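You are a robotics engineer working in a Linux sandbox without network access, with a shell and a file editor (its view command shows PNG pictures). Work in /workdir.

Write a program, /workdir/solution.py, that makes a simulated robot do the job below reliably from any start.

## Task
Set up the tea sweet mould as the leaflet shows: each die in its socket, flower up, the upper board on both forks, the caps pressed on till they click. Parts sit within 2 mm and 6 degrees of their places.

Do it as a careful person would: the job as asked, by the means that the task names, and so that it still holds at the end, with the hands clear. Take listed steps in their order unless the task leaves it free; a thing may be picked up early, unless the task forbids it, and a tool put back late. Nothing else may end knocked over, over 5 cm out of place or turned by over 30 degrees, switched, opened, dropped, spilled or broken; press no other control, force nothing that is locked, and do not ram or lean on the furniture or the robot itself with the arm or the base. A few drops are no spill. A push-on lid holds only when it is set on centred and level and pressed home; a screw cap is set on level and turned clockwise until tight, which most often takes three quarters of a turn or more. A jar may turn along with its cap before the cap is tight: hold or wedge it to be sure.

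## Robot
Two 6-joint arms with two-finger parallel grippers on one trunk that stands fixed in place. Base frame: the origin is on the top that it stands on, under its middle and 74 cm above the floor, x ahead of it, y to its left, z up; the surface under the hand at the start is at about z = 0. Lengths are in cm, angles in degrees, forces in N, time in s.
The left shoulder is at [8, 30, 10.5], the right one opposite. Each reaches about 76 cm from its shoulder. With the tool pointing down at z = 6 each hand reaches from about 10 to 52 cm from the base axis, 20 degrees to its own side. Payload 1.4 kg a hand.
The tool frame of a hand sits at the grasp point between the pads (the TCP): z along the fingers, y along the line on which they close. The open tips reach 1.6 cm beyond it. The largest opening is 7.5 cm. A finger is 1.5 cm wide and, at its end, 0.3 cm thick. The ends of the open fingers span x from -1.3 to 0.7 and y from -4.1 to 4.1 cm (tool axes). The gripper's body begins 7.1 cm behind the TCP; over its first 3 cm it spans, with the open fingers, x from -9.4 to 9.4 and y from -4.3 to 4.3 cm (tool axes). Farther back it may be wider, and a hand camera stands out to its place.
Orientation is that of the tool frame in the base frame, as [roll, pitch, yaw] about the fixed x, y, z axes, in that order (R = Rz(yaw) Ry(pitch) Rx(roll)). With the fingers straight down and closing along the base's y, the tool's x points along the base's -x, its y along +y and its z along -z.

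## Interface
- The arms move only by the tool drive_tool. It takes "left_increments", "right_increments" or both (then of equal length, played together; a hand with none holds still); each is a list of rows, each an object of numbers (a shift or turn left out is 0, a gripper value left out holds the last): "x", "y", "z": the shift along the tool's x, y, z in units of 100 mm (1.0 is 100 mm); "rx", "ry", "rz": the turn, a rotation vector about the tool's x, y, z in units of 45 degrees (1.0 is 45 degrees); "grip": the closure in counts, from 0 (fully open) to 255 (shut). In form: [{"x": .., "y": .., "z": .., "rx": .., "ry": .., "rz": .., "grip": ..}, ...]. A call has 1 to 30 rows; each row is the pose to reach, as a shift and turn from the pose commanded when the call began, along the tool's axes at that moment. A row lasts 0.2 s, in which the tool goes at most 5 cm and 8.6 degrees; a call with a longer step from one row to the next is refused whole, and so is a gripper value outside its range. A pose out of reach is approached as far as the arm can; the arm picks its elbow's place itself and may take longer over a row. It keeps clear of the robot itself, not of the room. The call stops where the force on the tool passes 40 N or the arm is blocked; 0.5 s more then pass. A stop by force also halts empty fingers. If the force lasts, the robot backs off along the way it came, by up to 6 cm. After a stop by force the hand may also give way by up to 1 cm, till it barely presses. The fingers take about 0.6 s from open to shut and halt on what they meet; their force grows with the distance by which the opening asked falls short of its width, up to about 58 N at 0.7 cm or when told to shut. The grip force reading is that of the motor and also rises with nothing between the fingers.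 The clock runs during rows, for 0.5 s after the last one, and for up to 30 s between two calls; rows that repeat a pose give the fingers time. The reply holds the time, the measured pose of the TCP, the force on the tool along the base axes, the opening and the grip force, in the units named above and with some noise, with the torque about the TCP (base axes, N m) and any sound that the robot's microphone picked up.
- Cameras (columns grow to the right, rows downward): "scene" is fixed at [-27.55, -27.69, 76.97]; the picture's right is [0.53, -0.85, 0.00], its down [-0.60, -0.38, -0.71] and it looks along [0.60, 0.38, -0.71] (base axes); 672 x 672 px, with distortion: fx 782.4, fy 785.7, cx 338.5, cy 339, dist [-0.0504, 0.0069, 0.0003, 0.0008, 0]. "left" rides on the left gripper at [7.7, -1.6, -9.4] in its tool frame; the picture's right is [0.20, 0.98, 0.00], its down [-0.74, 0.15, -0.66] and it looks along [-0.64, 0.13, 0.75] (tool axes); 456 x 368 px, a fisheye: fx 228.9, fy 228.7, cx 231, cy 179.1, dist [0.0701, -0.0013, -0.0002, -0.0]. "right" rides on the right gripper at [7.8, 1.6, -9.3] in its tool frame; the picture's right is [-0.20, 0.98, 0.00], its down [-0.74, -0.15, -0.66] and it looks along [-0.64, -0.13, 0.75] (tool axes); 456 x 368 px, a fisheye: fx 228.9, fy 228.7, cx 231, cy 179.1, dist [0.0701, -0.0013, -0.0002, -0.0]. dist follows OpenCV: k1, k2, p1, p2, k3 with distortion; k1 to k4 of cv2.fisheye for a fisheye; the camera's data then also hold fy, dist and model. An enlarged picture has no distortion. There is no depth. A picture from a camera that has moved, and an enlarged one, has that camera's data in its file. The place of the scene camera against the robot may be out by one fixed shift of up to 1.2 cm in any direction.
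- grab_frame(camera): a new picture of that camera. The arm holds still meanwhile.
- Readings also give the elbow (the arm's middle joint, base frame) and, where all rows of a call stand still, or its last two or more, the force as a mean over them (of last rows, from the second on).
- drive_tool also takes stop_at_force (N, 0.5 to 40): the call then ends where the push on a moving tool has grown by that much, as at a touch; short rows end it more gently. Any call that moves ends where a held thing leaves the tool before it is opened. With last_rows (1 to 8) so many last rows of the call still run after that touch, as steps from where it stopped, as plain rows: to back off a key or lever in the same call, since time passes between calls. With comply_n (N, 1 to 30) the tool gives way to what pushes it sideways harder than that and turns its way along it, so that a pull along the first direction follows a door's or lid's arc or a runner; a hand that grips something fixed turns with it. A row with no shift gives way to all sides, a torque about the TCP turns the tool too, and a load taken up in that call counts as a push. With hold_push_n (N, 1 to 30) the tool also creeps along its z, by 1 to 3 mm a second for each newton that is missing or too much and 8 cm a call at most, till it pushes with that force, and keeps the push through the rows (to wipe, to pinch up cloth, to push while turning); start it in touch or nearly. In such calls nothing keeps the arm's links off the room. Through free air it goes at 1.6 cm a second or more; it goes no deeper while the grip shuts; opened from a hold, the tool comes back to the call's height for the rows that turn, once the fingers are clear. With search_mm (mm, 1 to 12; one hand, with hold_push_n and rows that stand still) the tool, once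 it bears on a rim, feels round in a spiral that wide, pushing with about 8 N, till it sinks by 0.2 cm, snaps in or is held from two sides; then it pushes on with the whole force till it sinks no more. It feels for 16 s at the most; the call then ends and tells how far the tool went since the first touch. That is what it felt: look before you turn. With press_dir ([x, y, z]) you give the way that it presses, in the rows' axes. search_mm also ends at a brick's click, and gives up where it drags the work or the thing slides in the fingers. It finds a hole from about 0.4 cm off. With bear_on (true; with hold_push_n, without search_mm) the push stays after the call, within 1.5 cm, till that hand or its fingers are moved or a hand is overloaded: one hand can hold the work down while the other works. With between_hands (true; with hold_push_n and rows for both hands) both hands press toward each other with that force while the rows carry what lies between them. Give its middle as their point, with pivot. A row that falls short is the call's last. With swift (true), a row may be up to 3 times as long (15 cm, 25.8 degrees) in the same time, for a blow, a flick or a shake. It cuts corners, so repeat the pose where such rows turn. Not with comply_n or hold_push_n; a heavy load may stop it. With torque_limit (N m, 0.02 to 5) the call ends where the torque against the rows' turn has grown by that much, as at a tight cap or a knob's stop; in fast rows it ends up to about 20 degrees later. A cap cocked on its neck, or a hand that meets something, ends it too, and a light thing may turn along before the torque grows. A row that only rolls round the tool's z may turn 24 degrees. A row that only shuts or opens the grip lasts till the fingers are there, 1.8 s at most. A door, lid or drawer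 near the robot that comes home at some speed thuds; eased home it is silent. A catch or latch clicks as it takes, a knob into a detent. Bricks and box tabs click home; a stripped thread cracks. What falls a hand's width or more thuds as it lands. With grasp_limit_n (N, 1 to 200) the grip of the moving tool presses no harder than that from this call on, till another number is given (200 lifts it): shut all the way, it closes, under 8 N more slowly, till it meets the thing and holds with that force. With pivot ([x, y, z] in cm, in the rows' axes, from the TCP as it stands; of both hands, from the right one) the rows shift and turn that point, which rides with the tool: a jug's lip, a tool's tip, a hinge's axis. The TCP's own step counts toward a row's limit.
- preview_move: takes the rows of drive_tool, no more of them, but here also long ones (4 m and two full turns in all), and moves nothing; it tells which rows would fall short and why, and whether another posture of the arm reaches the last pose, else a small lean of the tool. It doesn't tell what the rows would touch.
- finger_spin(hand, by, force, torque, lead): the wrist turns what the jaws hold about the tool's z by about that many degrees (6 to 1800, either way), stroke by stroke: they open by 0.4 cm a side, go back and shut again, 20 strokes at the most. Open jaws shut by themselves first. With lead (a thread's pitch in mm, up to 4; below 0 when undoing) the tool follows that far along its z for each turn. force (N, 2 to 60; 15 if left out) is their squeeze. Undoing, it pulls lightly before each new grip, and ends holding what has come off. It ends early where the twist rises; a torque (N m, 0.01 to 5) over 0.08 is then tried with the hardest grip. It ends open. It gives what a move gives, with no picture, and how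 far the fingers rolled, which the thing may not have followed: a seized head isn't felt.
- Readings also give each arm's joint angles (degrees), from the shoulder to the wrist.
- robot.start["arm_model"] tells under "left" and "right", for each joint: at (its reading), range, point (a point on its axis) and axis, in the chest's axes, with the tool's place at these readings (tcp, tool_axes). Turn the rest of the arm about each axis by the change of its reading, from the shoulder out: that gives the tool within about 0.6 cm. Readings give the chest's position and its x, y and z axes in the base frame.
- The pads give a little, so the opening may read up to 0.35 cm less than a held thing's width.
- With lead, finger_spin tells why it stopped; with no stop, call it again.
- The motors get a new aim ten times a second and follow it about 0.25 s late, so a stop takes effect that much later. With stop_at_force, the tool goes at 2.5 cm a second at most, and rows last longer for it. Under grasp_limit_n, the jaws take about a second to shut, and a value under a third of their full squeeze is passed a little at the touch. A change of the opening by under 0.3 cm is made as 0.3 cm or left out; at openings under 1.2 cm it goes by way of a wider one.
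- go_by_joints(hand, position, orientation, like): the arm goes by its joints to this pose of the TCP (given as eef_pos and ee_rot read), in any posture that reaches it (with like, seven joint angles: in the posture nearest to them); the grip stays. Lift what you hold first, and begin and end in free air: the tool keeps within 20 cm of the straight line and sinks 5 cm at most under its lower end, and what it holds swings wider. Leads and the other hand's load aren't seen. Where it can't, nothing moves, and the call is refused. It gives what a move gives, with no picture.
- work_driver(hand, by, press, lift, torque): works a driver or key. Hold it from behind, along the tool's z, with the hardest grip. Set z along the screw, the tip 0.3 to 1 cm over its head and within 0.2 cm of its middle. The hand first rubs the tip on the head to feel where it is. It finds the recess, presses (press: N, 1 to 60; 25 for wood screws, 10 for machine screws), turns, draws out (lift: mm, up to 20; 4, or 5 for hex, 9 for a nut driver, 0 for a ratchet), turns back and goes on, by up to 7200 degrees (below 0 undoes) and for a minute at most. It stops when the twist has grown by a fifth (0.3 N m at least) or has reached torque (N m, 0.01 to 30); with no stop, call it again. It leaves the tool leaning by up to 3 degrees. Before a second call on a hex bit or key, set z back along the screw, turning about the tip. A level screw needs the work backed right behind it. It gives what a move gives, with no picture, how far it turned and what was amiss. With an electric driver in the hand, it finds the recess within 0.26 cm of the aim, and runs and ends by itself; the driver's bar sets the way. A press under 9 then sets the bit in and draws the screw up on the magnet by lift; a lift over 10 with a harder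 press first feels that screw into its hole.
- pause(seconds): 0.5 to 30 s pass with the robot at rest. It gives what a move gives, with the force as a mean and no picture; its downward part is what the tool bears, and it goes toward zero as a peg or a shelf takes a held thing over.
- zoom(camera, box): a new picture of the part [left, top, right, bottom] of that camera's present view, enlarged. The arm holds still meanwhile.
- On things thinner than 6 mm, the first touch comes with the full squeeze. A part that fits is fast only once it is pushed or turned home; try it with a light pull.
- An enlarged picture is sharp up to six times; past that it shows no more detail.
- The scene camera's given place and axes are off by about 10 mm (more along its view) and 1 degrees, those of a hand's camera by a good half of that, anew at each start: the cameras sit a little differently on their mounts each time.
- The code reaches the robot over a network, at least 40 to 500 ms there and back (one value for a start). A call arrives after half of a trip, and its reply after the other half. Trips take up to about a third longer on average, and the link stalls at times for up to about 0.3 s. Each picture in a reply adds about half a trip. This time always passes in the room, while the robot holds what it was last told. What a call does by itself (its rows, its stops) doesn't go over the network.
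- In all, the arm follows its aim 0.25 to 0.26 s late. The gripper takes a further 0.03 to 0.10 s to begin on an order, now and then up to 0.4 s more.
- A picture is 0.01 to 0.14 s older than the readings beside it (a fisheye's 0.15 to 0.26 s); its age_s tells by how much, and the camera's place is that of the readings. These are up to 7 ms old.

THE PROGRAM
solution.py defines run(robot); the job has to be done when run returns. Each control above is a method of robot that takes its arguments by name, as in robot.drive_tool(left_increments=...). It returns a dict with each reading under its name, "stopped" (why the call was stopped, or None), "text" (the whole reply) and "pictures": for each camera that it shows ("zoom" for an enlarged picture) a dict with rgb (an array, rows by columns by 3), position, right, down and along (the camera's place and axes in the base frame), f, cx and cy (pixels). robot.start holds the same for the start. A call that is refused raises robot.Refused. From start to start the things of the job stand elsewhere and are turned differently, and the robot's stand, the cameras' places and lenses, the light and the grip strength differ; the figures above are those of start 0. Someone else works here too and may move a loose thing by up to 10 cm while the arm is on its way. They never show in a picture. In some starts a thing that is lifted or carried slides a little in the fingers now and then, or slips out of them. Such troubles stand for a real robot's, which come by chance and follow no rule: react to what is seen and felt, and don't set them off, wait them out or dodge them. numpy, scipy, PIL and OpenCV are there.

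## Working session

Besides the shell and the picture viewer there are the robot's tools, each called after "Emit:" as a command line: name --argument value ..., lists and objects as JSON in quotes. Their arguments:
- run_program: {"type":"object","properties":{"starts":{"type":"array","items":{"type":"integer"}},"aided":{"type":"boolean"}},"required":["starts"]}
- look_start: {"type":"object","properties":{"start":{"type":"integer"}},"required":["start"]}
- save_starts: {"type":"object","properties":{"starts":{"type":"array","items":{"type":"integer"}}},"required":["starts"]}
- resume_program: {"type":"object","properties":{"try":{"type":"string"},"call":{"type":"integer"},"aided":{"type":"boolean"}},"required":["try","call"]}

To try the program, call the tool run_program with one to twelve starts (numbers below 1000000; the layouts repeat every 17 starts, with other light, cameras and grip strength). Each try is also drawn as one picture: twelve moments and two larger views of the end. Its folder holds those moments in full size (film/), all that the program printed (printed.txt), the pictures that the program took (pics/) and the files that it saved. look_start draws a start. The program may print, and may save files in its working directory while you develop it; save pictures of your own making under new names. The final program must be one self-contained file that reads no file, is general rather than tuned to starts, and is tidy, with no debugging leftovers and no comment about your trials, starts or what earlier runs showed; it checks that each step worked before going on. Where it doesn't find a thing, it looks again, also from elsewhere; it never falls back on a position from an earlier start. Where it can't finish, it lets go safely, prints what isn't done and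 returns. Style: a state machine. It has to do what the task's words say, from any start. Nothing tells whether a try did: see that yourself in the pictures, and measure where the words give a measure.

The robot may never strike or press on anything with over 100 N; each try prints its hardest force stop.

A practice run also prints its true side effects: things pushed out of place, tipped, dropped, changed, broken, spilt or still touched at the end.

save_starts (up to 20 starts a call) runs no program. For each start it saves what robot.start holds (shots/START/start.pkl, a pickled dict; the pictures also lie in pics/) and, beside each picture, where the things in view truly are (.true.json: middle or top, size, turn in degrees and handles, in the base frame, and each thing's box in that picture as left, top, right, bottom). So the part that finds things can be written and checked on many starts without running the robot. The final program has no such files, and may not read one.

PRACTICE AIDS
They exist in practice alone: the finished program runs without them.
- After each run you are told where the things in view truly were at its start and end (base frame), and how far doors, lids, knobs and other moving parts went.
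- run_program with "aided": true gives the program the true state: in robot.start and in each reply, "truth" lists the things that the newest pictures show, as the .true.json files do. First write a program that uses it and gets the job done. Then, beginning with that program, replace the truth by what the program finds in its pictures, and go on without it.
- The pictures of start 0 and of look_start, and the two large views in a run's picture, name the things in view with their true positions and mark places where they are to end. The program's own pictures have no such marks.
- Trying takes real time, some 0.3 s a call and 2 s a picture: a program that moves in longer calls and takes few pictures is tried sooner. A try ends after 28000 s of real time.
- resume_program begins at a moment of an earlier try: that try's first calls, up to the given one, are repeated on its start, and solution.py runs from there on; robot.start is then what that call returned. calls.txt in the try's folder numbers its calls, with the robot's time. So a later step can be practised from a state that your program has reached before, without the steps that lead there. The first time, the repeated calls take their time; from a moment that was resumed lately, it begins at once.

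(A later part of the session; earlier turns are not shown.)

```bash
cd /workdir && cat parts/a_kin.py parts/b_shapes.py
```

```text
"""Assembles the tea sweet mould: five dies, two forks, the upper board and two caps.

Lengths are in cm and angles in radians. A pose is a 4 x 4 matrix.
"""
import functools
import math

import cv2
import numpy as np
from scipy.sparse.csgraph import dijkstra
from scipy.spatial import ConvexHull
from scipy.spatial.transform import Rotation

DEG = math.pi / 180


# ---------------------------------------------------------------- poses

def pose(position=(0, 0, 0), rotation=None):
    T = np.eye(4)
    T[:3, 3] = position
    if rotation is not None:
        T[:3, :3] = rotation
    return T


def shift(x=0.0, y=0.0, z=0.0):
    return pose((x, y, z))


def turn(axis, angle):
    """A turn about the x, y or z axis."""
    i, j = {'x': (1, 2), 'y': (2, 0), 'z': (0, 1)}[axis]
    T = np.zeros(np.shape(angle) + (4, 4)) + np.eye(4)
    T[..., i, i] = T[..., j, j] = np.cos(angle)
    T[..., j, i] = np.sin(angle)
    T[..., i, j] = -T[..., j, i]
    return T


def flat_pose(x, y, yaw, z=0.0):
    return shift(x, y, z) @ turn('z', yaw)


def inv(T):
    return np.linalg.inv(T)


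def apply(T, points):
    """The points as moved by a pose, or by each of a stack of poses."""
    origin = T[:3, 3] if T.ndim == 2 else T[:, None, :3, 3]
    return np.asarray(points, float) @ T[..., :3, :3].swapaxes(-1, -2) + origin


def rotvec(R):
    return Rotation.from_matrix(R[..., :3, :3]).as_rotvec()


def rotmat(vector):
    return cv2.Rodrigues(np.asarray(vector, float))[0]


def twist(T):
    """The shift and rotation vector of a pose."""
    return np.r_[T[:3, 3], rotvec(T)]


def from_twist(x):
    return pose(x[:3], rotmat(x[3:]))


def adjoint(T):
    """Takes a small twist from a frame's own axes to those of its parent."""
    R = T[:3, :3]
    return np.block([[R, np.cross(T[:3, 3], R.T).T], [np.zeros((3, 3)), R]])


def spread(shifts, degrees, frame=np.eye(4)):
    """The covariance of a twist with these standard deviations along and about the frame's axes."""
    root = adjoint(frame) * np.r_[np.ones(3) * shifts, np.ones(3) * degrees * DEG]
    return root @ root.T


def blend(A, B, share):
    """The pose that lies this share of the way from A to B."""
    return A @ from_twist(twist(inv(A) @ B) * share)


def yaw_of(T):
    return math.atan2(T[1, 0] - T[0, 1], T[0, 0] + T[1, 1])


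def tilt_of(T):
    return math.acos(np.clip(T[2, 2], -1, 1))


def wrap(angle, period=2 * math.pi):
    return (angle + period / 2) % period - period / 2


def norm(vectors):
    return np.linalg.norm(vectors, axis=-1)


def unit(vectors):
    return np.asarray(vectors, float) / np.maximum(norm(vectors), 1e-12)[..., None]


def ramp(values, low, high):
    return np.clip((values - low) / (high - low), 0, 1)


# ---------------------------------------------------------------- kinematics

HANDS = ('left', 'right')
SIDE = {'left': 1, 'right': -1}
SHOULDER = (2.0, 10.5)
UPPER_ARM = 26.4
FOREARM = (-6.0, 24.5)
WRIST = 7.4
WRIST_TO_TCP = np.array([4.39, 0.0, 16.63])


def arm_base(hand):
    return np.array([6.0, 30.0 * SIDE[hand], 0.0])


def joint_limits(hand):
    swing = (-173, 148) if hand == 'left' else (-148, 173)
    return np.array([swing, (-88, 118), (2, 175), (-88, 88), (-88, 88), (-118, 118)]).T * DEG


def link_poses(hand, q):
    """Poses of the shoulder, elbow, forearm's end, wrist and tool at joint angles q."""
    q = np.asarray(q).T
    shoulder = pose(arm_base(hand)) @ turn('z', q[0]) @ shift(SHOULDER[0], 0, SHOULDER[1]) @ turn('y', q[1])
    elbow = shoulder @ shift(z=UPPER_ARM) @ turn('y', q[2])
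    end = elbow @ shift(FOREARM[0], 0, FOREARM[1]) @ turn('y', q[3])
    wrist = end @ shift(z=WRIST) @ turn('x', q[4])
    return shoulder, elbow, end, wrist, wrist @ turn('z', q[5]) @ pose(WRIST_TO_TCP)


def tool_pose(hand, q):
    return link_poses(hand, q)[-1]


def joint_twists(hand, q):
    """The twist in the base frame that each joint makes, as columns."""
    shoulder, elbow, end, wrist, _ = link_poses(hand, q)
    frames = pose(arm_base(hand)), shoulder, elbow, end, wrist, wrist
    return np.array([adjoint(T)[:, axis] for T, axis in zip(frames, (5, 4, 4, 4, 3, 5))]).T


def solve_joints(hand, T):
    """Joint angles (elbow up, limits not checked) for tool poses; not a number beyond the arm's length."""
    x, y, z = np.moveaxis(T[..., :3, 3] - T[..., :3, :3] @ WRIST_TO_TCP - arm_base(hand), -1, 0)
    swing = np.arctan2(y, x)
    R = turn('z', -swing) @ T
    pitch = np.arctan2(R[..., 0, 2], R[..., 2, 2]) % (2 * math.pi)
    out = np.hypot(x, y) - WRIST * np.sin(pitch) - SHOULDER[0]
    up = z - WRIST * np.cos(pitch) - SHOULDER[1]
    forearm = math.hypot(*FOREARM)
    cosine = (out * out + up * up - UPPER_ARM ** 2 - forearm ** 2) / (2 * UPPER_ARM * forearm)
    bend = np.arccos(np.where(abs(cosine) < 1, cosine, np.nan))
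    lean = np.arctan2(out, up) - np.arctan2(forearm * np.sin(bend), UPPER_ARM + forearm * cosine)
    elbow = bend - math.atan2(*FOREARM)
    return np.stack([swing, lean, elbow, pitch - lean - elbow,
                     -np.arcsin(np.clip(R[..., 1, 2], -1, 1)), np.arctan2(R[..., 1, 0], R[..., 1, 1])], -1)
# ---------------------------------------------------------------- shapes

BODY, RIM, PAINT, DETAIL, PART = range(5)  # kinds of edges
UP = np.array([0.0, 0.0, 1.0])


def polygon(corners, half_x, half_y=None):
    angles = np.arange(corners) * 2 * math.pi / corners
    return np.c_[half_x * np.cos(angles), (half_y or half_x) * np.sin(angles)]


def rectangle(x0, x1, y0, y1):
    return np.array([(x0, y0), (x1, y0), (x1, y1), (x0, y1)], float)


def side_normals(outline):
    return unit((np.roll(outline, -1, 0) - outline)[:, ::-1] * [1, -1])


def ring(outline, z, grow=0.0):
    """An anticlockwise outline at height z, its sides moved outward by grow."""
    after = side_normals(outline)
    before = np.roll(after, 1, 0)
    mitre = (after + before) / (1 + (after * before).sum(1, keepdims=True))
    return np.c_[outline + grow * mitre, np.full(len(outline), float(z))]


def prism(outline, z0, z1):
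    return np.vstack([ring(outline, z0), ring(outline, z1)])


def convex(points):
    """The faces of the points' convex hull, as rows (normal, offset); inside is negative."""
    faces = ConvexHull(points).equations
    return faces[np.unique(faces.round(4) + 0.0, axis=0, return_index=True)[1]]


def place_solids(solids, T, grow=0.0):
    back = inv(T)
    return [faces @ back - [0, 0, 0, grow] for faces in solids]


def hidden(points, eye, solids):
    """Which of the points the solids hide from the eye."""
    result = np.zeros(len(points), bool)
    for faces in solids:
        at_eye = (faces[:, :3] @ eye + faces[:, 3])[:, None]
        slope = faces[:, :3] @ (points - eye).T
        crossing = -at_eye / np.where(slope == 0, 1e-12, slope)
        enter = np.where(slope < 0, crossing, 0).max(0)
        leave = np.where(slope >= 0, crossing, 1).min(0)
        result |= np.maximum(enter, 0) < np.minimum(leave, 1)
    return result


class Body:
    """The room that something takes: convex solids that hide what is behind, and boxes to keep clear of."""

    def __init__(self, *blocks):
        self.solids, self.hulls, self.boxes = [], [], []
        for block in blocks:
            self.add_block(*block)

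    def add_solid(self, points):
        self.solids.append(convex(points))
        self.hulls.append(points)

    def add_box(self, x0, x1, y0, y1, z0, z1, rounding=0.0, frame=np.eye(4)):
        low, high = np.array([x0, y0, z0]), np.array([x1, y1, z1])
        self.boxes.append((frame @ pose((low + high) / 2), (high - low) / 2, rounding))

    def add_block(self, x0, x1, y0, y1, z0, z1, rounding=0.0, frame=np.eye(4)):
        self.add_solid(apply(frame, prism(rectangle(x0, x1, y0, y1), z0, z1)))
        self.add_box(x0, x1, y0, y1, z0, z1, rounding, frame)


class Shape(Body):
    """A kind of thing: points along its edges, and how it may lie and be gripped. Its origin is under its middle."""

    def __init__(self, colour, outline, height, turns=1, spacing=0.14):
        super().__init__()
        self.colour, self.outline, self.height, self.spacing = colour, outline, height, spacing
        self.middle = UP * height / 2
        self.radius = norm(ring(outline, height / 2)).max()
        self.skin = np.vstack([np.linspace(a, b, math.ceil(norm(b - a) / 1.2), endpoint=False)
                               for points in (ring(outline, 0), ring(outline, height))
                               for a, b in zip(points, np.roll(points, -1, 0))])
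        self.symmetries = turn('z', np.arange(turns) * 2 * math.pi / turns)
        self.edges = np.zeros((0, 5, 3))  # point, direction, outward, and the normals of both faces
        self.kinds = np.zeros(0, int)
        self.rests = [np.eye(4)]
        self.grasps = []  # tool pose, width, cost

    def add_rest(self, rotation, height):
        """A way to lie on the table, with the middle at this height."""
        self.rests.append(shift(z=height) @ rotation @ pose(-self.middle))

    def add_grasps(self, point, heading, width, tilts, cost=0.0):
        """Grasps with the pads on both sides of the point, tilted about the line on which they close."""
        for tilt in np.array(tilts) * DEG:
            back = PAD + 0.3 * min(1, abs(math.sin(tilt)) / 0.6)
            tool = pose(point) @ turn('z', heading) @ turn('y', math.pi - tilt) @ shift(z=-back)
            self.grasps.append((tool, width, cost))

    def add_edge(self, a, b, face_a, face_b, kind, outward=None):
        count = max(1, round(norm(b - a) / self.spacing))
        rows = np.empty((count, 5, 3))
        rows[:, 0] = a + (np.arange(count)[:, None] + 0.5) / count * (b - a)
        rows[:, 1:] = unit(b - a), face_a + face_b if outward is None else outward, face_a, face_b
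        self.edges = np.vstack([self.edges, rows])
        self.kinds = np.r_[self.kinds, [kind] * count]

    def add_loft(self, rings, kind=BODY, first=0):
        """The edges of a body whose sections are the rings, from the bottom up."""
        bands = [unit(np.cross(np.roll(low, -1, 0) - low, high - low)) for low, high in zip(rings, rings[1:])]
        faces = [np.tile(-UP, (len(rings[0]), 1))] + bands + [np.tile(UP, (len(rings[0]), 1))]
        for level, points in enumerate(rings):
            for i in range(len(points)):
                if level >= first:
                    self.add_edge(points[i - 1], points[i], faces[level][i - 1], faces[level + 1][i - 1], kind)
                if level:
                    self.add_edge(rings[level - 1][i], points[i], faces[level][i - 1], faces[level][i], kind)

    def add_patch(self, outline, z, kind, grow=0.0):
        """The border of a dark patch or a hole in a top face."""
        points = ring(outline, z, grow)
        for a, b, normal in zip(points, np.roll(points, -1, 0), side_normals(outline)):
            self.add_edge(a, b, UP, UP, kind, np.r_[normal, 0])

    def visible(self, T, blockers=(), backdrop=()):
        """Points, directions, outward normals and kinds of the edges that a camera sees of the shape at T.

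        The backdrop is what has the shape's own colour, so that an outline in front of it is faint.
        """
        eye = inv(T)[:3, 3]
        points, along, outward, face_a, face_b = self.edges.transpose(1, 0, 2)
        sight = unit(eye - points)
        front_a, front_b = (face_a * sight).sum(1), (face_b * sight).sum(1)
        fold = (face_a * face_b).sum(1)
        outline = (front_a > 0) != (front_b > 0)
        inner = (np.minimum(front_a, front_b) > 0.15) & ((fold < 0.3) | (fold > 0.9999))
        chosen = np.flatnonzero(outline | inner)
        chosen = chosen[~hidden(points[chosen], eye, place_solids(self.solids, np.eye(4), -0.03))]
        chosen = chosen[~hidden(apply(T, points[chosen]), np.zeros(3), blockers)]
        across = unit(np.cross(along[chosen], sight[chosen]))
        across *= np.sign((across * outward[chosen]).sum(1, keepdims=True))
        seen = apply(T, points[chosen])
        faint = inner[chosen] | hidden(9 * seen, np.zeros(3), backdrop)
        kinds = np.where(faint & (self.kinds[chosen] == BODY), DETAIL, self.kinds[chosen])
        return seen, along[chosen] @ T[:3, :3].T, across @ T[:3, :3].T, kinds


class Assembly(Shape):
    """A shape with others fixed to it, each given with its pose."""

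    def __init__(self, base, parts):
        super().__init__(base.colour, base.outline, base.height, spacing=base.spacing)
        self.parts = [(base, np.eye(4)), *parts]

    def visible(self, T, blockers=(), backdrop=()):
        solids = [place_solids(shape.solids, T @ place, -0.03) for shape, place in self.parts]
        found = []
        for i, (shape, place) in enumerate(self.parts):
            others = [(self.parts[j][0].colour, solid) for j in range(len(solids)) if j != i for solid in solids[j]]
            *edges, kinds = shape.visible(T @ place, [*(solid for _, solid in others), *blockers],
                                          [solid for colour, solid in others if colour == shape.colour])
            found.append((*edges, np.where((kinds == BODY) & (shape.colour != self.colour), PART, kinds)))
        return tuple(np.concatenate(column) for column in zip(*found))


OPEN = 7.5
PAD = 0.55  # the middle of what the fingertips hold lies this far beyond the TCP
DIE_HEIGHT = 4.0
BOARD_TOP = 3.6
SOCKET_FLOOR = 2.6
FORK_HEIGHT = 1.6
FORK_X = 15.85
UPPER_HEIGHT = 2.4
UPPER_Z = BOARD_TOP + FORK_HEIGHT
CAP_Z = UPPER_Z + UPPER_HEIGHT
CAP_HEIGHT = 2.1
POST_X = 14.3
POST_TOP = 8.65

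# outline, place along the board, turns that leave it the same, petals, half sizes of the flower
DIES = {
    'round': (polygon(16, 1.6), -9.6, 16, 16, (1.3, 1.3)),
    'square': (rectangle(-1.3, 1.3, -1.3, 1.3), -4.8, 4, 4, (1.05, 1.05)),
    'oval': (polygon(12, 1.2, 1.9), 0.0, 2, 10, (0.9, 1.47)),
    'hexagonal': (polygon(6, 1.7), 4.8, 6, 6, (1.18, 1.18)),
    'diamond': (polygon(4, 1.5, 2.0), 9.6, 2, 4, (1.11, 1.48)),
}


def die_shape(kind):
    outline, _, turns, petals, size = DIES[kind]
    shape = Shape('yellow', outline, DIE_HEIGHT, turns)
    rings = [ring(outline, 0, -0.1), ring(outline, 0.1), ring(outline, DIE_HEIGHT - 0.1),
             ring(outline, DIE_HEIGHT, -0.1)]
    shape.add_loft(rings)
    shape.add_solid(np.vstack(rings))
    x, y = outline.max(0)
    shape.add_box(-x, x, -y, y, 0, DIE_HEIGHT, 0 if kind == 'square' else 1.1)
    half = min(0.305, 0.48 * math.tan(math.pi / petals))
    petal = np.array([(0.21, 0), (0.57, -half), (1, 0), (0.57, half)])
    for i in range(petals):
        shape.add_patch(petal @ turn('z', 2 * math.pi * i / petals)[:2, :2].T * size, DIE_HEIGHT, PAINT)
    normals = side_normals(outline)
    depths = (normals * outline).sum(1)
    for normal, depth in list(zip(normals, depths))[:len(outline) // turns]:
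        heading = math.atan2(normal[1], normal[0])
        narrowest = depth < depths.min() + 0.01
        if narrowest:
            shape.add_rest(turn('y', 90 * DEG) @ turn('z', -heading), depth)
        if narrowest or depth > depths.max() - 0.01:
            for z, cost in ((2.7, 0.0), (1.4, 1.0)):
                shape.add_grasps(UP * z, heading + 90 * DEG, 2 * depth, range(-180, 180, 5), cost + (not narrowest))
    shape.add_rest(turn('y', math.pi), DIE_HEIGHT / 2)
    return shape


def fork_shape():
    outline = np.array([(3.1, -1.7), (3.1, 1.7), (-3.1, 1.7), (-3.1, 0.68), (-0.92, 0.68),
                        (-0.92, -0.68), (-3.1, -0.68), (-3.1, -1.7)])
    shape = Shape('yellow', outline, FORK_HEIGHT)
    shape.add_loft([ring(outline, 0), ring(outline, FORK_HEIGHT)])
    for box in ((-0.92, 3.1, -1.7, 1.7), (-3.1, 3.1, 0.68, 1.7), (-3.1, 3.1, -1.7, -0.68)):
        shape.add_solid(prism(rectangle(*box), 0, FORK_HEIGHT))
    shape.add_box(-3.1, 3.1, -1.7, 1.7, 0, FORK_HEIGHT)
    for heading in (0, math.pi):
        shape.add_grasps((0.9, 0, 1.5), heading, 3.4, range(-40, 55, 5))
        for prong in (-1.15, 1.15):
            shape.add_grasps((0, prong, 1.5), heading + 90 * DEG, 6.2, range(-40, 55, 5), 3.0)
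    return shape


def cap_shape():
    profile = ((1.24, 0), (1.3, 0.06), (1.3, 1.7), (1.1, 1.9), (0.6, 2.05), (0.1, CAP_HEIGHT))
    shape = Shape('red', polygon(12, 1.3), CAP_HEIGHT, 24)
    shape.add_loft([ring(polygon(32, r), z) for r, z in profile])
    shape.add_solid(np.vstack([ring(polygon(16, r), z) for r, z in profile]))
    shape.add_box(-1.3, 1.3, -1.3, 1.3, 0, CAP_HEIGHT, 1.3)
    shape.add_rest(turn('y', 90 * DEG), 1.3)
    shape.add_rest(turn('y', math.pi), CAP_HEIGHT / 2)
    shape.add_grasps(UP * 1.2, 0, 2.6, range(-180, 180, 5))
    return shape


def upper_shape():
    outline = rectangle(-16, 16, -2.8, 2.8)
    shape = Shape('wood', outline, UPPER_HEIGHT, spacing=0.2)
    shape.add_loft([ring(outline, 0), ring(outline, UPPER_HEIGHT)])
    shape.add_block(-16, 16, -2.8, 2.8, 0, UPPER_HEIGHT)
    for hole, x, *_ in DIES.values():
        shape.add_patch(hole + (x, 0), UPPER_HEIGHT, RIM, 0.08)
    for x in (-POST_X, POST_X):
        shape.add_patch(polygon(10, 0.7) + (x, 0), UPPER_HEIGHT, RIM)
    for x in range(-8, 9, 2):
        for heading in (0, math.pi):
            shape.add_grasps((x, 0, 1.3), heading, 5.6, range(-25, 45, 5), (x / 5) ** 2)
    return shape


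def lower_shape():
    outline = rectangle(-17.8, 17.8, -3.6, 3.6)
    shape = Shape('wood', outline, BOARD_TOP, spacing=0.2)
    shape.add_loft([ring(outline, 0), ring(outline, BOARD_TOP)])
    shape.add_solid(prism(outline, 0, BOARD_TOP - 0.05))
    shape.add_box(-17.8, 17.8, -3.6, 3.6, 0, BOARD_TOP)
    for hole, x, *_ in DIES.values():
        shape.add_patch(hole + (x, 0), BOARD_TOP, RIM, 0.17)
    profile = ((0.6, BOARD_TOP), (0.6, 7.35), (0.47, 7.5), (0.4, 7.51), (0.4, 8.4), (0.25, POST_TOP))
    for end in (-1, 1):
        x = end * POST_X
        post = [ring(polygon(16, r) + (x, 0), z) for r, z in profile]
        shape.add_loft(post, DETAIL, first=1)
        shape.add_solid(np.vstack(post[:2])[::2])
        shape.add_solid(np.vstack(post[3:])[::2])
        shape.add_box(x - 0.6, x + 0.6, -0.6, 0.6, 0, POST_TOP, 0.6)
        for side in (-1, 1):
            rail = rectangle(-2, 2, -0.41, 0.41) + (end * 15.35, side * 2.16)
            rings = [ring(rail, BOARD_TOP), ring(rail, BOARD_TOP + 0.25), ring(rail, BOARD_TOP + 0.4, -0.15)]
            shape.add_loft(rings, DETAIL)
            shape.add_solid(np.vstack(rings))
    return shape


def leaflet_shape():
    shape = Shape('white', rectangle(-21, 21, -9.65, 9.65), 26.5, spacing=0.5)
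    sheet = rectangle(-21, 21, 0, 29.7)
    front = shift(y=-9.65) @ turn('x', 63 * DEG)
    shape.add_loft([apply(front, ring(sheet, z)) for z in (-0.1, 0)])
    shape.add_solid(np.vstack([ring(shape.outline, 0), apply(front, ring(sheet, 0))]))
    shape.add_box(-21.5, 21.5, 0, 30.5, -4, 0.4, frame=front)
    shape.add_box(-21.5, 21.5, 0, 10, 0, 19)
    return shape


SHAPES = {kind: die_shape(kind) for kind in DIES}
SHAPES.update(fork=fork_shape(), cap=cap_shape(), upper=upper_shape(), lower=lower_shape(), leaflet=leaflet_shape())

# sections of a finger: z, from x, to x, from y, to y
FINGER = ((-3.84, -4.91, 0.77, 0.21, 1.56), (-1.61, -2.79, 0.75, 0.02, 0.66), (1.18, -0.6, 0.61, 0.0, 0.26))
FINGER_ROOM = ((-6.8, -9.3, 0.8, 0, 2.3), (-4.9, -9.3, 0.8, 0, 2.3), (-3.7, -5.3, 0.8, 0, 1.7),
               (-1.5, -3.1, 0.8, 0, 0.75), (1.5, -0.5, 0.7, 0, 0.3))


def finger_rings(sections, gap):
    """For each finger, its sections at this opening."""
    return [[ring(rectangle(x0, x1, *sorted((side * (gap / 2 + y0), side * (gap / 2 + y1)))), z)
             for z, x0, x1, y0, y1 in sections] for side in (-1, 1)]


def fingers_shape(gap):
    shape = Shape('black', rectangle(-4, 1, -4, 4), 1)
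    for rings in finger_rings(FINGER, gap):
        shape.add_loft(rings, first=2)
    return shape


@functools.cache
def gripper_body(gap):
    body = Body((-9.3, 0.3, -4.3, 4.3, -8.6, -6.5), (-7.3, -1.5, -2.9, 2.9, -19, -8.6, 2.9),
                (-1.5, 9.8, -3.4, 3.4, -13.5, -10.9))
    body.add_box(-9.3, 0.8, -gap / 2 - 2.3, gap / 2 + 2.3, -6.8, 1.6)
    for rings in finger_rings(FINGER_ROOM, gap):
        for pair in zip(rings, rings[1:]):
            body.add_solid(np.vstack(pair))
    return body


BRASS_AND_LABEL = Body((-2.8, 2.8, -3.7, -3.5, 0.3, 3.3),
                       *((x - 0.6, x + 0.6, -0.6, 0.6, BOARD_TOP, POST_TOP) for x in (-POST_X, POST_X)))
LINKS = (Body((-3.5, 3.5, -4, 4, -3.5, 30)), Body((-9.5, -2.5, -4, 4, -2, 28)), Body((-9.3, 3, -3.5, 3.5, -3, 10.7)))
LEAFLET_ROOM = Body((28, 95, -60, 60, 0, 27))  # where the leaflet may stand
ARM_FOOT = Body((-3.6, 3.6, -10, 10, 0, 2), (-4.5, 4.5, -4.5, 4.5, 0, 14, 4.5))
MAST = Body((-5, 5, -5, 5, 0, 6.5, 5), (-18.5, -13.5, -2.5, 2.5, 54, 68), (-16, -8, -7, 7, 63, 73))
MAST.add_block(-2.3, 2.3, -2.3, 2.3, 0, 53, 2.3, shift(z=5) @ turn('y', -17 * DEG))
```

```bash
cd /workdir && cat parts/c_vision.py parts/d_belief.py
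```

```text
# ---------------------------------------------------------------- pictures

def sample(image, pixels):
    pixels = pixels.astype(np.float32)
    return cv2.remap(image, pixels[..., 0], pixels[..., 1], cv2.INTER_LINEAR, borderMode=cv2.BORDER_REPLICATE)


def paper_map(grey, light):
    """How much each pixel looks like printed paper: grey, near fine dark print, and as light as the ground of that."""
    ground = cv2.morphologyEx(light, cv2.MORPH_CLOSE, np.ones((7, 7)))
    ink = (ground - light > 0.35) & (ground > -0.1) & (cv2.blur(grey, (15, 15)) > 0.6)
    ink &= cv2.blur(ink.astype(np.float32), (71, 71)) > 0.025
    if not ink.any():
        return 0 * grey
    near = [cv2.dilate(ink.astype(np.uint8), np.ones((size, size))) for size in (15, 221)]
    return grey * near[1] * ramp(light - np.percentile(light[near[0] > 0], 75), -0.4, -0.05).astype(np.float32)


class Picture:
    """A picture with its lens, and maps of the parts' colours, judged against the table's."""

    def __init__(self, data, table_colour=None):
        self.pose = pose(data['position'], Rotation.from_matrix(
            np.array([data['right'], data['down'], data['along']]).T).as_matrix())
        self.focal = np.array([data['f'], data.get('fy', data['f'])])
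        self.centre = np.array([data['cx'], data['cy']])
        self.fisheye = data.get('model') == 'fisheye'
        self.distortion = data.get('dist', (0, 0))
        self.size = np.array(data['rgb'].shape[1::-1])
        self.rgb = cv2.GaussianBlur(data['rgb'].astype(np.float32), (0, 0), 0.8)
        logs = np.log(self.rgb + 6)
        tint = logs[..., :2] - logs[..., 1:]
        if table_colour is None:
            likely = (abs(tint[..., 0] - 0.27) < 0.18) & (tint[..., 1] < tint[..., 0] - 0.06) & (logs[..., 1] > 4)
            table_colour = np.median(np.dstack([tint, logs[..., 1]])[likely], 0) if likely.sum() > 500 \
                else np.array([0.23, 0.07, 4.8])
        self.table_colour = table_colour
        red, yellow = (tint - table_colour[:2]).astype(np.float32).transpose(2, 0, 1)
        light = (logs[..., 1] - table_colour[2]).astype(np.float32)
        self.maps = {
            'yellow': ramp(yellow - 0.6 * np.maximum(red, 0), 0.08, 0.22) * ramp(red, 0.42, 0.25)
            * ramp(light, -1.9, -1.4),
            'wood': ramp(red + 0.3 * yellow, 0.15, 0.4) * ramp(red, 0.12, 0.25) * ramp(light, -0.1, -0.5),
            'red': ramp(red - 1.2 * yellow, 0.45, 0.8) * ramp(light + red, -1.6, -1.0),
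            'white': paper_map(ramp(red, -0.06, -0.12) * ramp(yellow, 0.16, 0.08), light),
            'black': ramp(red, 0.1, -0.05) * ramp(light, -0.5, -0.9),
            'light': logs.mean(2),
        }

    def pixels(self, points):
        """Where points of the camera's frame show."""
        off_axis = np.maximum(np.hypot(points[..., 0], points[..., 1]), 1e-9)
        if self.fisheye:
            r = np.arctan2(off_axis, points[..., 2])
        else:
            r = np.minimum(off_axis / np.maximum(points[..., 2], 1e-3), 20)
        r = r * (1 + self.distortion[0] * r ** 2 + self.distortion[1] * r ** 4)
        return self.centre + self.focal * points[..., :2] * (r / off_axis)[..., None]

    def rays(self, pixels):
        flat = (np.asarray(pixels, float) - self.centre) / self.focal
        r = bent = np.linalg.norm(flat, axis=-1, keepdims=True)
        for _ in range(6):
            r = bent / (1 + self.distortion[0] * r ** 2 + self.distortion[1] * r ** 4)
        angle = r if self.fisheye else np.arctan(r)
        return np.concatenate([unit(flat) * np.sin(angle), np.cos(angle)], -1)

    def shows(self, pixels, border=3):
        inside = ((pixels > border) & (pixels < self.size - 1 - border)).all(-1)
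        if self.fisheye:
            inside &= np.linalg.norm(pixels - self.centre, axis=-1) < 1.12 * self.focal[0] - border
        return inside

    def pixel_motion(self, points, pivot):
        """How the points' pixels move (N x 2 x 6) with a small shift and turn in the pivot's frame."""
        here = self.pixels(points)
        lens = np.stack([self.pixels(points + 1e-4 * axis) - here for axis in pivot[:3, :3].T], -1) / 1e-4
        return np.concatenate([lens, np.cross(apply(inv(pivot), points)[:, None], lens)], -1)


class Fit:
    """The pose of a shape in a camera's frame, found in pictures that were all taken from one place.

    The doubt is the covariance of the guess, in the shape's own frame. The lenience is the trust in an outline at
    which gloss or shade hides the shape's colour.
    """

    def __init__(self, shape, pictures, guess, doubt, blockers=(), backdrop=(), lenience=0.0):
        self.shape, self.pictures, self.guess = shape, pictures, guess
        self.blockers, self.backdrop, self.lenience = blockers, backdrop, lenience
        self.doubt = doubt + spread(0.003, 0.01)
        self.stiffness = inv(self.doubt)
        self.offset = np.zeros(6)
        self.overlap = self.quality = self.paint = self.sharpness = self.expected = 0.0
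        self.miss, self.error = np.zeros(6), self.doubt

    @property
    def pose(self):
        return self.guess @ from_twist(self.offset)

    def _edges(self):
        return self.shape.visible(self.pose, self.blockers, self.backdrop)

    def _step(self, change):
        self.offset = twist(from_twist(self.offset) @ from_twist(change))

    def search(self, tolerance, count=1200):
        """A random search for the pose at which the outline parts the shape's colour from the rest."""
        picture = self.pictures[-1]
        random = np.random.default_rng(0)
        trials = random.normal(size=(count, 6)) @ np.linalg.cholesky(self.doubt).T
        for width in tolerance * np.array([1.5, 1.2, 0.9, 0.6, 0.4]):
            points, _, across, kinds = self._edges()
            usable = np.flatnonzero((kinds <= RIM) & picture.shows(picture.pixels(points)))
            if len(usable) < 8:
                break
            usable = random.permutation(usable)[:220]
            points, across, rim = points[usable], across[usable], kinds[usable] == RIM
            here = picture.pixels(points)
            outward = picture.pixels(points + width * across) - here
            motion = picture.pixel_motion(points, self.pose)
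            trials[0] = 0
            moved = here + (trials @ motion.reshape(-1, 6).T).reshape(len(trials), -1, 2)
            colour, light = picture.maps[self.shape.colour], picture.maps['light']
            score = np.maximum(sample(colour, moved - outward) - sample(colour, moved + outward), 0)
            if rim.any():
                at, out = moved[:, rim], 0.7 * outward[rim]
                score[:, rim] = ramp(sample(light, at + out) - sample(light, at - out), 0.05, 0.35) \
                    * sample(colour, at + out)
            offsets = self.offset + trials
            score = score.mean(1) - 0.004 * (offsets @ self.stiffness * offsets).sum(1)
            best = trials[np.argsort(-score)[:max(4, len(trials) // 40)]]
            self.overlap = score.max()
            self._step(best[0])
            effect = np.einsum('ni,nij->nj', outward / (outward ** 2).sum(1, keepdims=True), motion)
            scatter = inv(8 * effect.T @ effect / len(effect) + 4 * self.stiffness)
            trials = (best - best[0])[random.integers(len(best), size=count // 2)] \
                + random.normal(size=(count // 2, 6)) @ np.linalg.cholesky(scatter).T
        return self

    def _match(self, picture, edges, reach):
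        """For each edge point: its motion across the edge, and the three likeliest steps in colour near it."""
        keep = picture.shows(picture.pixels(edges[0]), 4)
        points, along, across, kinds = (part[keep] for part in edges)
        if not len(points):
            return None
        here = picture.pixels(points)
        tangent = unit(picture.pixels(points + 0.01 * along) - here)
        normal = tangent[:, ::-1] * [1, -1]
        scale = ((picture.pixels(points + 0.01 * across) - here) * normal).sum(1) / 0.01
        normal *= np.sign(scale)[:, None]
        scale = abs(scale)
        half = int(np.clip(reach * np.median(scale), 2, 30)) + 4
        steps = np.arange(-half, half + 1.0)
        line = here[:, None] + normal[:, None] * steps[:, None]
        profile = sum(sample(picture.rgb, line + tangent[:, None] * s) for s in (-1.3, 0, 1.3)) / 3
        change = profile[:, 2:] - profile[:, :-2]
        size = np.linalg.norm(change, axis=2)
        before, peak, after = size[:, 1:-3], size[:, 2:-2], size[:, 3:-1]
        strength = ((peak >= before) & (peak > after)) * ramp(peak, 2.5, 6 + 0.12 * profile[:, 3:-3].mean(2))
        colour = sample(picture.maps[self.shape.colour], line)
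        inside, outside = colour[:, :-6], colour[:, 6:]
        brighter = change[:, 2:-2].sum(2) > 0
        strength *= np.choose(kinds[:, None], [np.maximum(ramp(inside - outside, 0.05, 0.5), self.lenience),
                                               np.where(brighter, 1, 0.5) * ramp(outside + self.lenience, -0.2, 0.5),
                                               brighter * ramp(peak, 8, 25), 0.6, 0.7])
        where = steps[3:-3] + 0.5 * (after - before) / np.maximum(2 * peak - before - after, 1e-6)
        top = np.argsort(-strength * (1 - 0.3 * abs(steps[3:-3]) / half), axis=1)[:, :3]
        motion = np.einsum('ni,nij->nj', normal, picture.pixel_motion(points, self.pose))
        return (motion, np.clip(np.take_along_axis(where, top, 1), -half, half),
                np.take_along_axis(strength, top, 1), scale, kinds, normal)

    def refine(self, reaches=(0.35, 0.18, 0.08)):
        """Pulls the shape's edges onto the edges in the pictures, and judges the outcome."""
        for reach in reaches:
            edges = self._edges()
            found = [match for match in (self._match(p, edges, reach) for p in self.pictures) if match]
            if not found:
                return self
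            motion, where, strength, scale, kinds, normal = (np.concatenate(part) for part in zip(*found))
            change = np.zeros(6)
            for share in (0.7, 0.55, 0.45, 0.35, 0.3, 0.25):
                blur = np.hypot(share * reach * scale, 0.6)
                miss = where - (motion @ change)[:, None]
                trust = strength * np.exp(-0.5 * (miss / blur[:, None]) ** 2)
                weight = trust / (trust.sum(1, keepdims=True) + 0.25) / blur[:, None] ** 2 / 3
                information = motion.T @ (motion * weight.sum(1)[:, None])
                change += np.linalg.solve(information + self.stiffness,
                                          motion.T @ (weight * miss).sum(1) - self.stiffness @ (self.offset + change))
            pull = self.stiffness @ (self.offset + change)
            self._step(change)

        hit = (strength * (abs(miss) < np.hypot(0.36 * self.shape.spacing * scale, 0.9)[:, None])).max(1) > 0.3
        sure = (kinds != DETAIL) & ((kinds != PAINT) | (scale > 14))
        length = np.clip(scale / np.percentile(scale, 70), 0.2, 1)
        every, matched = (normal.T * (length * which) @ normal for which in (sure, sure & hit))
        worst_way = np.linalg.eigvals(np.linalg.solve(every + 3 * np.eye(2), matched + np.eye(2))).real.min()
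        self.quality = (worst_way + np.trace(matched) / (np.trace(every) + 5)) / 2
        self.paint = hit[kinds == PAINT].sum() / ((kinds == PAINT).sum() + 5)
        self.expected = max((match[4] != DETAIL).sum() for match in found) * self.shape.spacing
        self.sharpness = np.percentile(scale, 85)

        error = inv(information + inv(spread(3, 30)))
        self.miss = self.offset + error @ pull
        middle = edges[0].mean(0)
        size = 2.5 * norm(edges[0].std(0)) + 0.1
        depth = np.r_[middle @ self.pose[:3, :3], 0, 0, 0] * (0.02 + 0.5 / self.sharpness) / size
        self.error = 4 * error + np.outer(depth, depth) + spread(0.015, 2.5 / size, pose(apply(inv(self.pose), middle)))
        return self


def rough_poses(shape, rest, picture, camera, rays):
    """The likeliest poses of a shape that lies in one way, with its middle on one of the rays, which fall by 1."""
    middle = apply(rest, shape.middle)
    spots = camera[:3, 3] + rays * (camera[2, 3] - middle[2]) - middle
    centre = np.median(spots, 0)
    period = 2 * math.pi / (len(shape.symmetries) if abs(rest[2, 2]) > 0.9 else 1)
    width, colour = 0.25 + shape.radius / 25, picture.maps[shape.colour]
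    found = []
    for yaw in np.linspace(0, period, math.ceil(period * shape.radius / width / 2), endpoint=False):
        T = turn('z', yaw) @ rest
        points, _, across, kinds = shape.visible(inv(camera) @ pose(centre) @ T)
        outline = np.flatnonzero(kinds == BODY)
        outline = outline[::len(outline) // 70 + 1]
        if len(outline) < 8:
            return []
        moved = points[outline] + ((spots - centre) @ camera[:3, :3])[:, None]
        inner, outer = (picture.pixels(moved + step * across[outline]) for step in (-width, width))
        score = (np.maximum(sample(colour, inner) - sample(colour, outer), 0) * picture.shows(outer)).mean(1)
        found.append((score.max(), pose(spots[score.argmax()]) @ T))
    found.sort(key=lambda pair: -pair[0])
    best = [T for score, T in found[:3] if score > 0.75 * found[0][0]] or [found[0][1]]
    return best + [pose(T[:3, 3] + T[:3, :3] @ shape.middle) @ turn('z', math.pi) @ pose(rotation=T[:3, :3])
                   @ pose(-shape.middle) for T in best[:2] if period > 6]


# ---------------------------------------------------------------- belief

PLAY = np.array([0.08, 0.06, 0.06, 0.12, 0.1, 0.1]) * DEG  # what each move leaves unknown of the joints
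BACKLASH = 0.12 * DEG  # of the first joint, to either side


class Belief:
    """A Kalman filter over the errors of the arms and cameras and the poses of the things.

    Each entry is a pose in its parent's frame, or six joint errors. A hand's name stands for its true tool frame.
    """

    def __init__(self):
        self.value, self.parent, self.block = {}, {}, {}
        self.covariance = np.zeros((0, 0))
        self.readings, self.backlash = {}, {}

    def set(self, name, value, doubt, parent=None):
        if name not in self.block:
            self.block[name] = slice(len(self.covariance), len(self.covariance) + 6)
            self.covariance = np.pad(self.covariance, (0, 6))
        block = self.block[name]
        self.covariance[block] = self.covariance[:, block] = 0
        self.covariance[block, block] = doubt
        self.value[name], self.parent[name] = value, parent

    def loosen(self, name, doubt):
        self.covariance[self.block[name], self.block[name]] += doubt

    def add_arm(self, hand, q):
        self.readings[hand], self.backlash[hand] = q, 0.0
        self.set(hand + ' base', np.eye(4), spread((0.7, 0.4, 0.25), 0.3, pose(arm_base(hand))))
        self.set(hand + ' offsets', np.zeros(6), np.diag(np.array([0.15, 0.15, 0.15, 1.8, 1.6, 1.6]) * DEG) ** 2)
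        self.set(hand + ' play', np.zeros(6), np.diag(PLAY ** 2))

    def move(self, hand, q):
        """Takes in new joint readings."""
        travel = q - self.readings[hand]
        self.readings[hand] = q
        self.backlash[hand] = np.clip(self.backlash[hand] - travel[0], -BACKLASH, BACKLASH)
        kept = math.exp(-norm(travel) / (4 * DEG))
        block = self.block[hand + ' play']
        self.value[hand + ' play'] *= kept
        self.covariance[block] *= kept
        self.covariance[:, block] *= kept
        self.loosen(hand + ' play', np.diag(PLAY ** 2) * (1 - kept ** 2))
        self.loosen(hand + ' offsets', np.diag(PLAY ** 2) * 0.2 * norm(travel))

    def _slack(self, hand, q):
        """By how much the true joint angles exceed the readings q."""
        slack = np.zeros_like(q) + self.value[hand + ' offsets'] + self.value[hand + ' play']
        slack[..., 0] += self.backlash[hand]
        slack[..., 1] += (0.26 + 0.41 * np.sin(q[..., 1])) * DEG
        return slack

    def links(self, hand, q):
        """The true link poses at the readings q."""
        return [self.value[hand + ' base'] @ T for T in link_poses(hand, q + self._slack(hand, q))]

    def joints(self, hand, T):
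        """The readings at which the tool truly is at T."""
        q = solve_joints(hand, inv(self.value[hand + ' base']) @ T)
        return q - self._slack(hand, q)

    def _locate(self, name):
        """A frame's pose, and the twist in the base frame that each error gives it."""
        if name is None:
            return np.eye(4), np.zeros((6, len(self.covariance)))
        if name in HANDS:
            T, effect = self._locate(name + ' base')
            q = self.readings[name] + self._slack(name, self.readings[name])
            effect[:, self.block[name + ' offsets']] = effect[:, self.block[name + ' play']] = \
                adjoint(T) @ joint_twists(name, q)
            return T @ tool_pose(name, q), effect
        T, effect = self._locate(self.parent[name])
        T = T @ self.value[name]
        effect[:, self.block[name]] = adjoint(T)
        return T, effect

    def pose(self, name, frame=None):
        return inv(self._locate(frame)[0]) @ self._locate(name)[0]

    def _effect(self, name, frame):
        T, effect = self._locate(name)
        return adjoint(inv(T)) @ (effect - self._locate(frame)[1])

    def doubt(self, name, frame=None):
        """The covariance, in its own axes, of one frame's pose in another."""
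        effect = self._effect(name, frame)
        return effect @ self.covariance @ effect.T

    def attach(self, name, parent, doubt):
        """From now on the thing moves with this parent."""
        self.set(name, self.pose(name, parent), doubt, parent)

    def surprise(self, name, frame, miss, error):
        """By how many standard deviations a measured pose is off the expected one."""
        return math.sqrt(miss @ np.linalg.solve(self.doubt(name, frame) + error, miss))

    def measure(self, name, frame, miss, error):
        """Takes in the twist from the expected to the measured pose of one frame in another, and its covariance."""
        effect = self._effect(name, frame)
        gain = np.linalg.solve(self.doubt(name, frame) + error, effect @ self.covariance).T
        change = gain @ miss
        self.covariance -= gain @ effect @ self.covariance
        self.covariance = (self.covariance + self.covariance.T) / 2
        for key, value in self.value.items():
            step = change[self.block[key]]
            self.value[key] = value + step if value.ndim == 1 else value @ from_twist(step)
```

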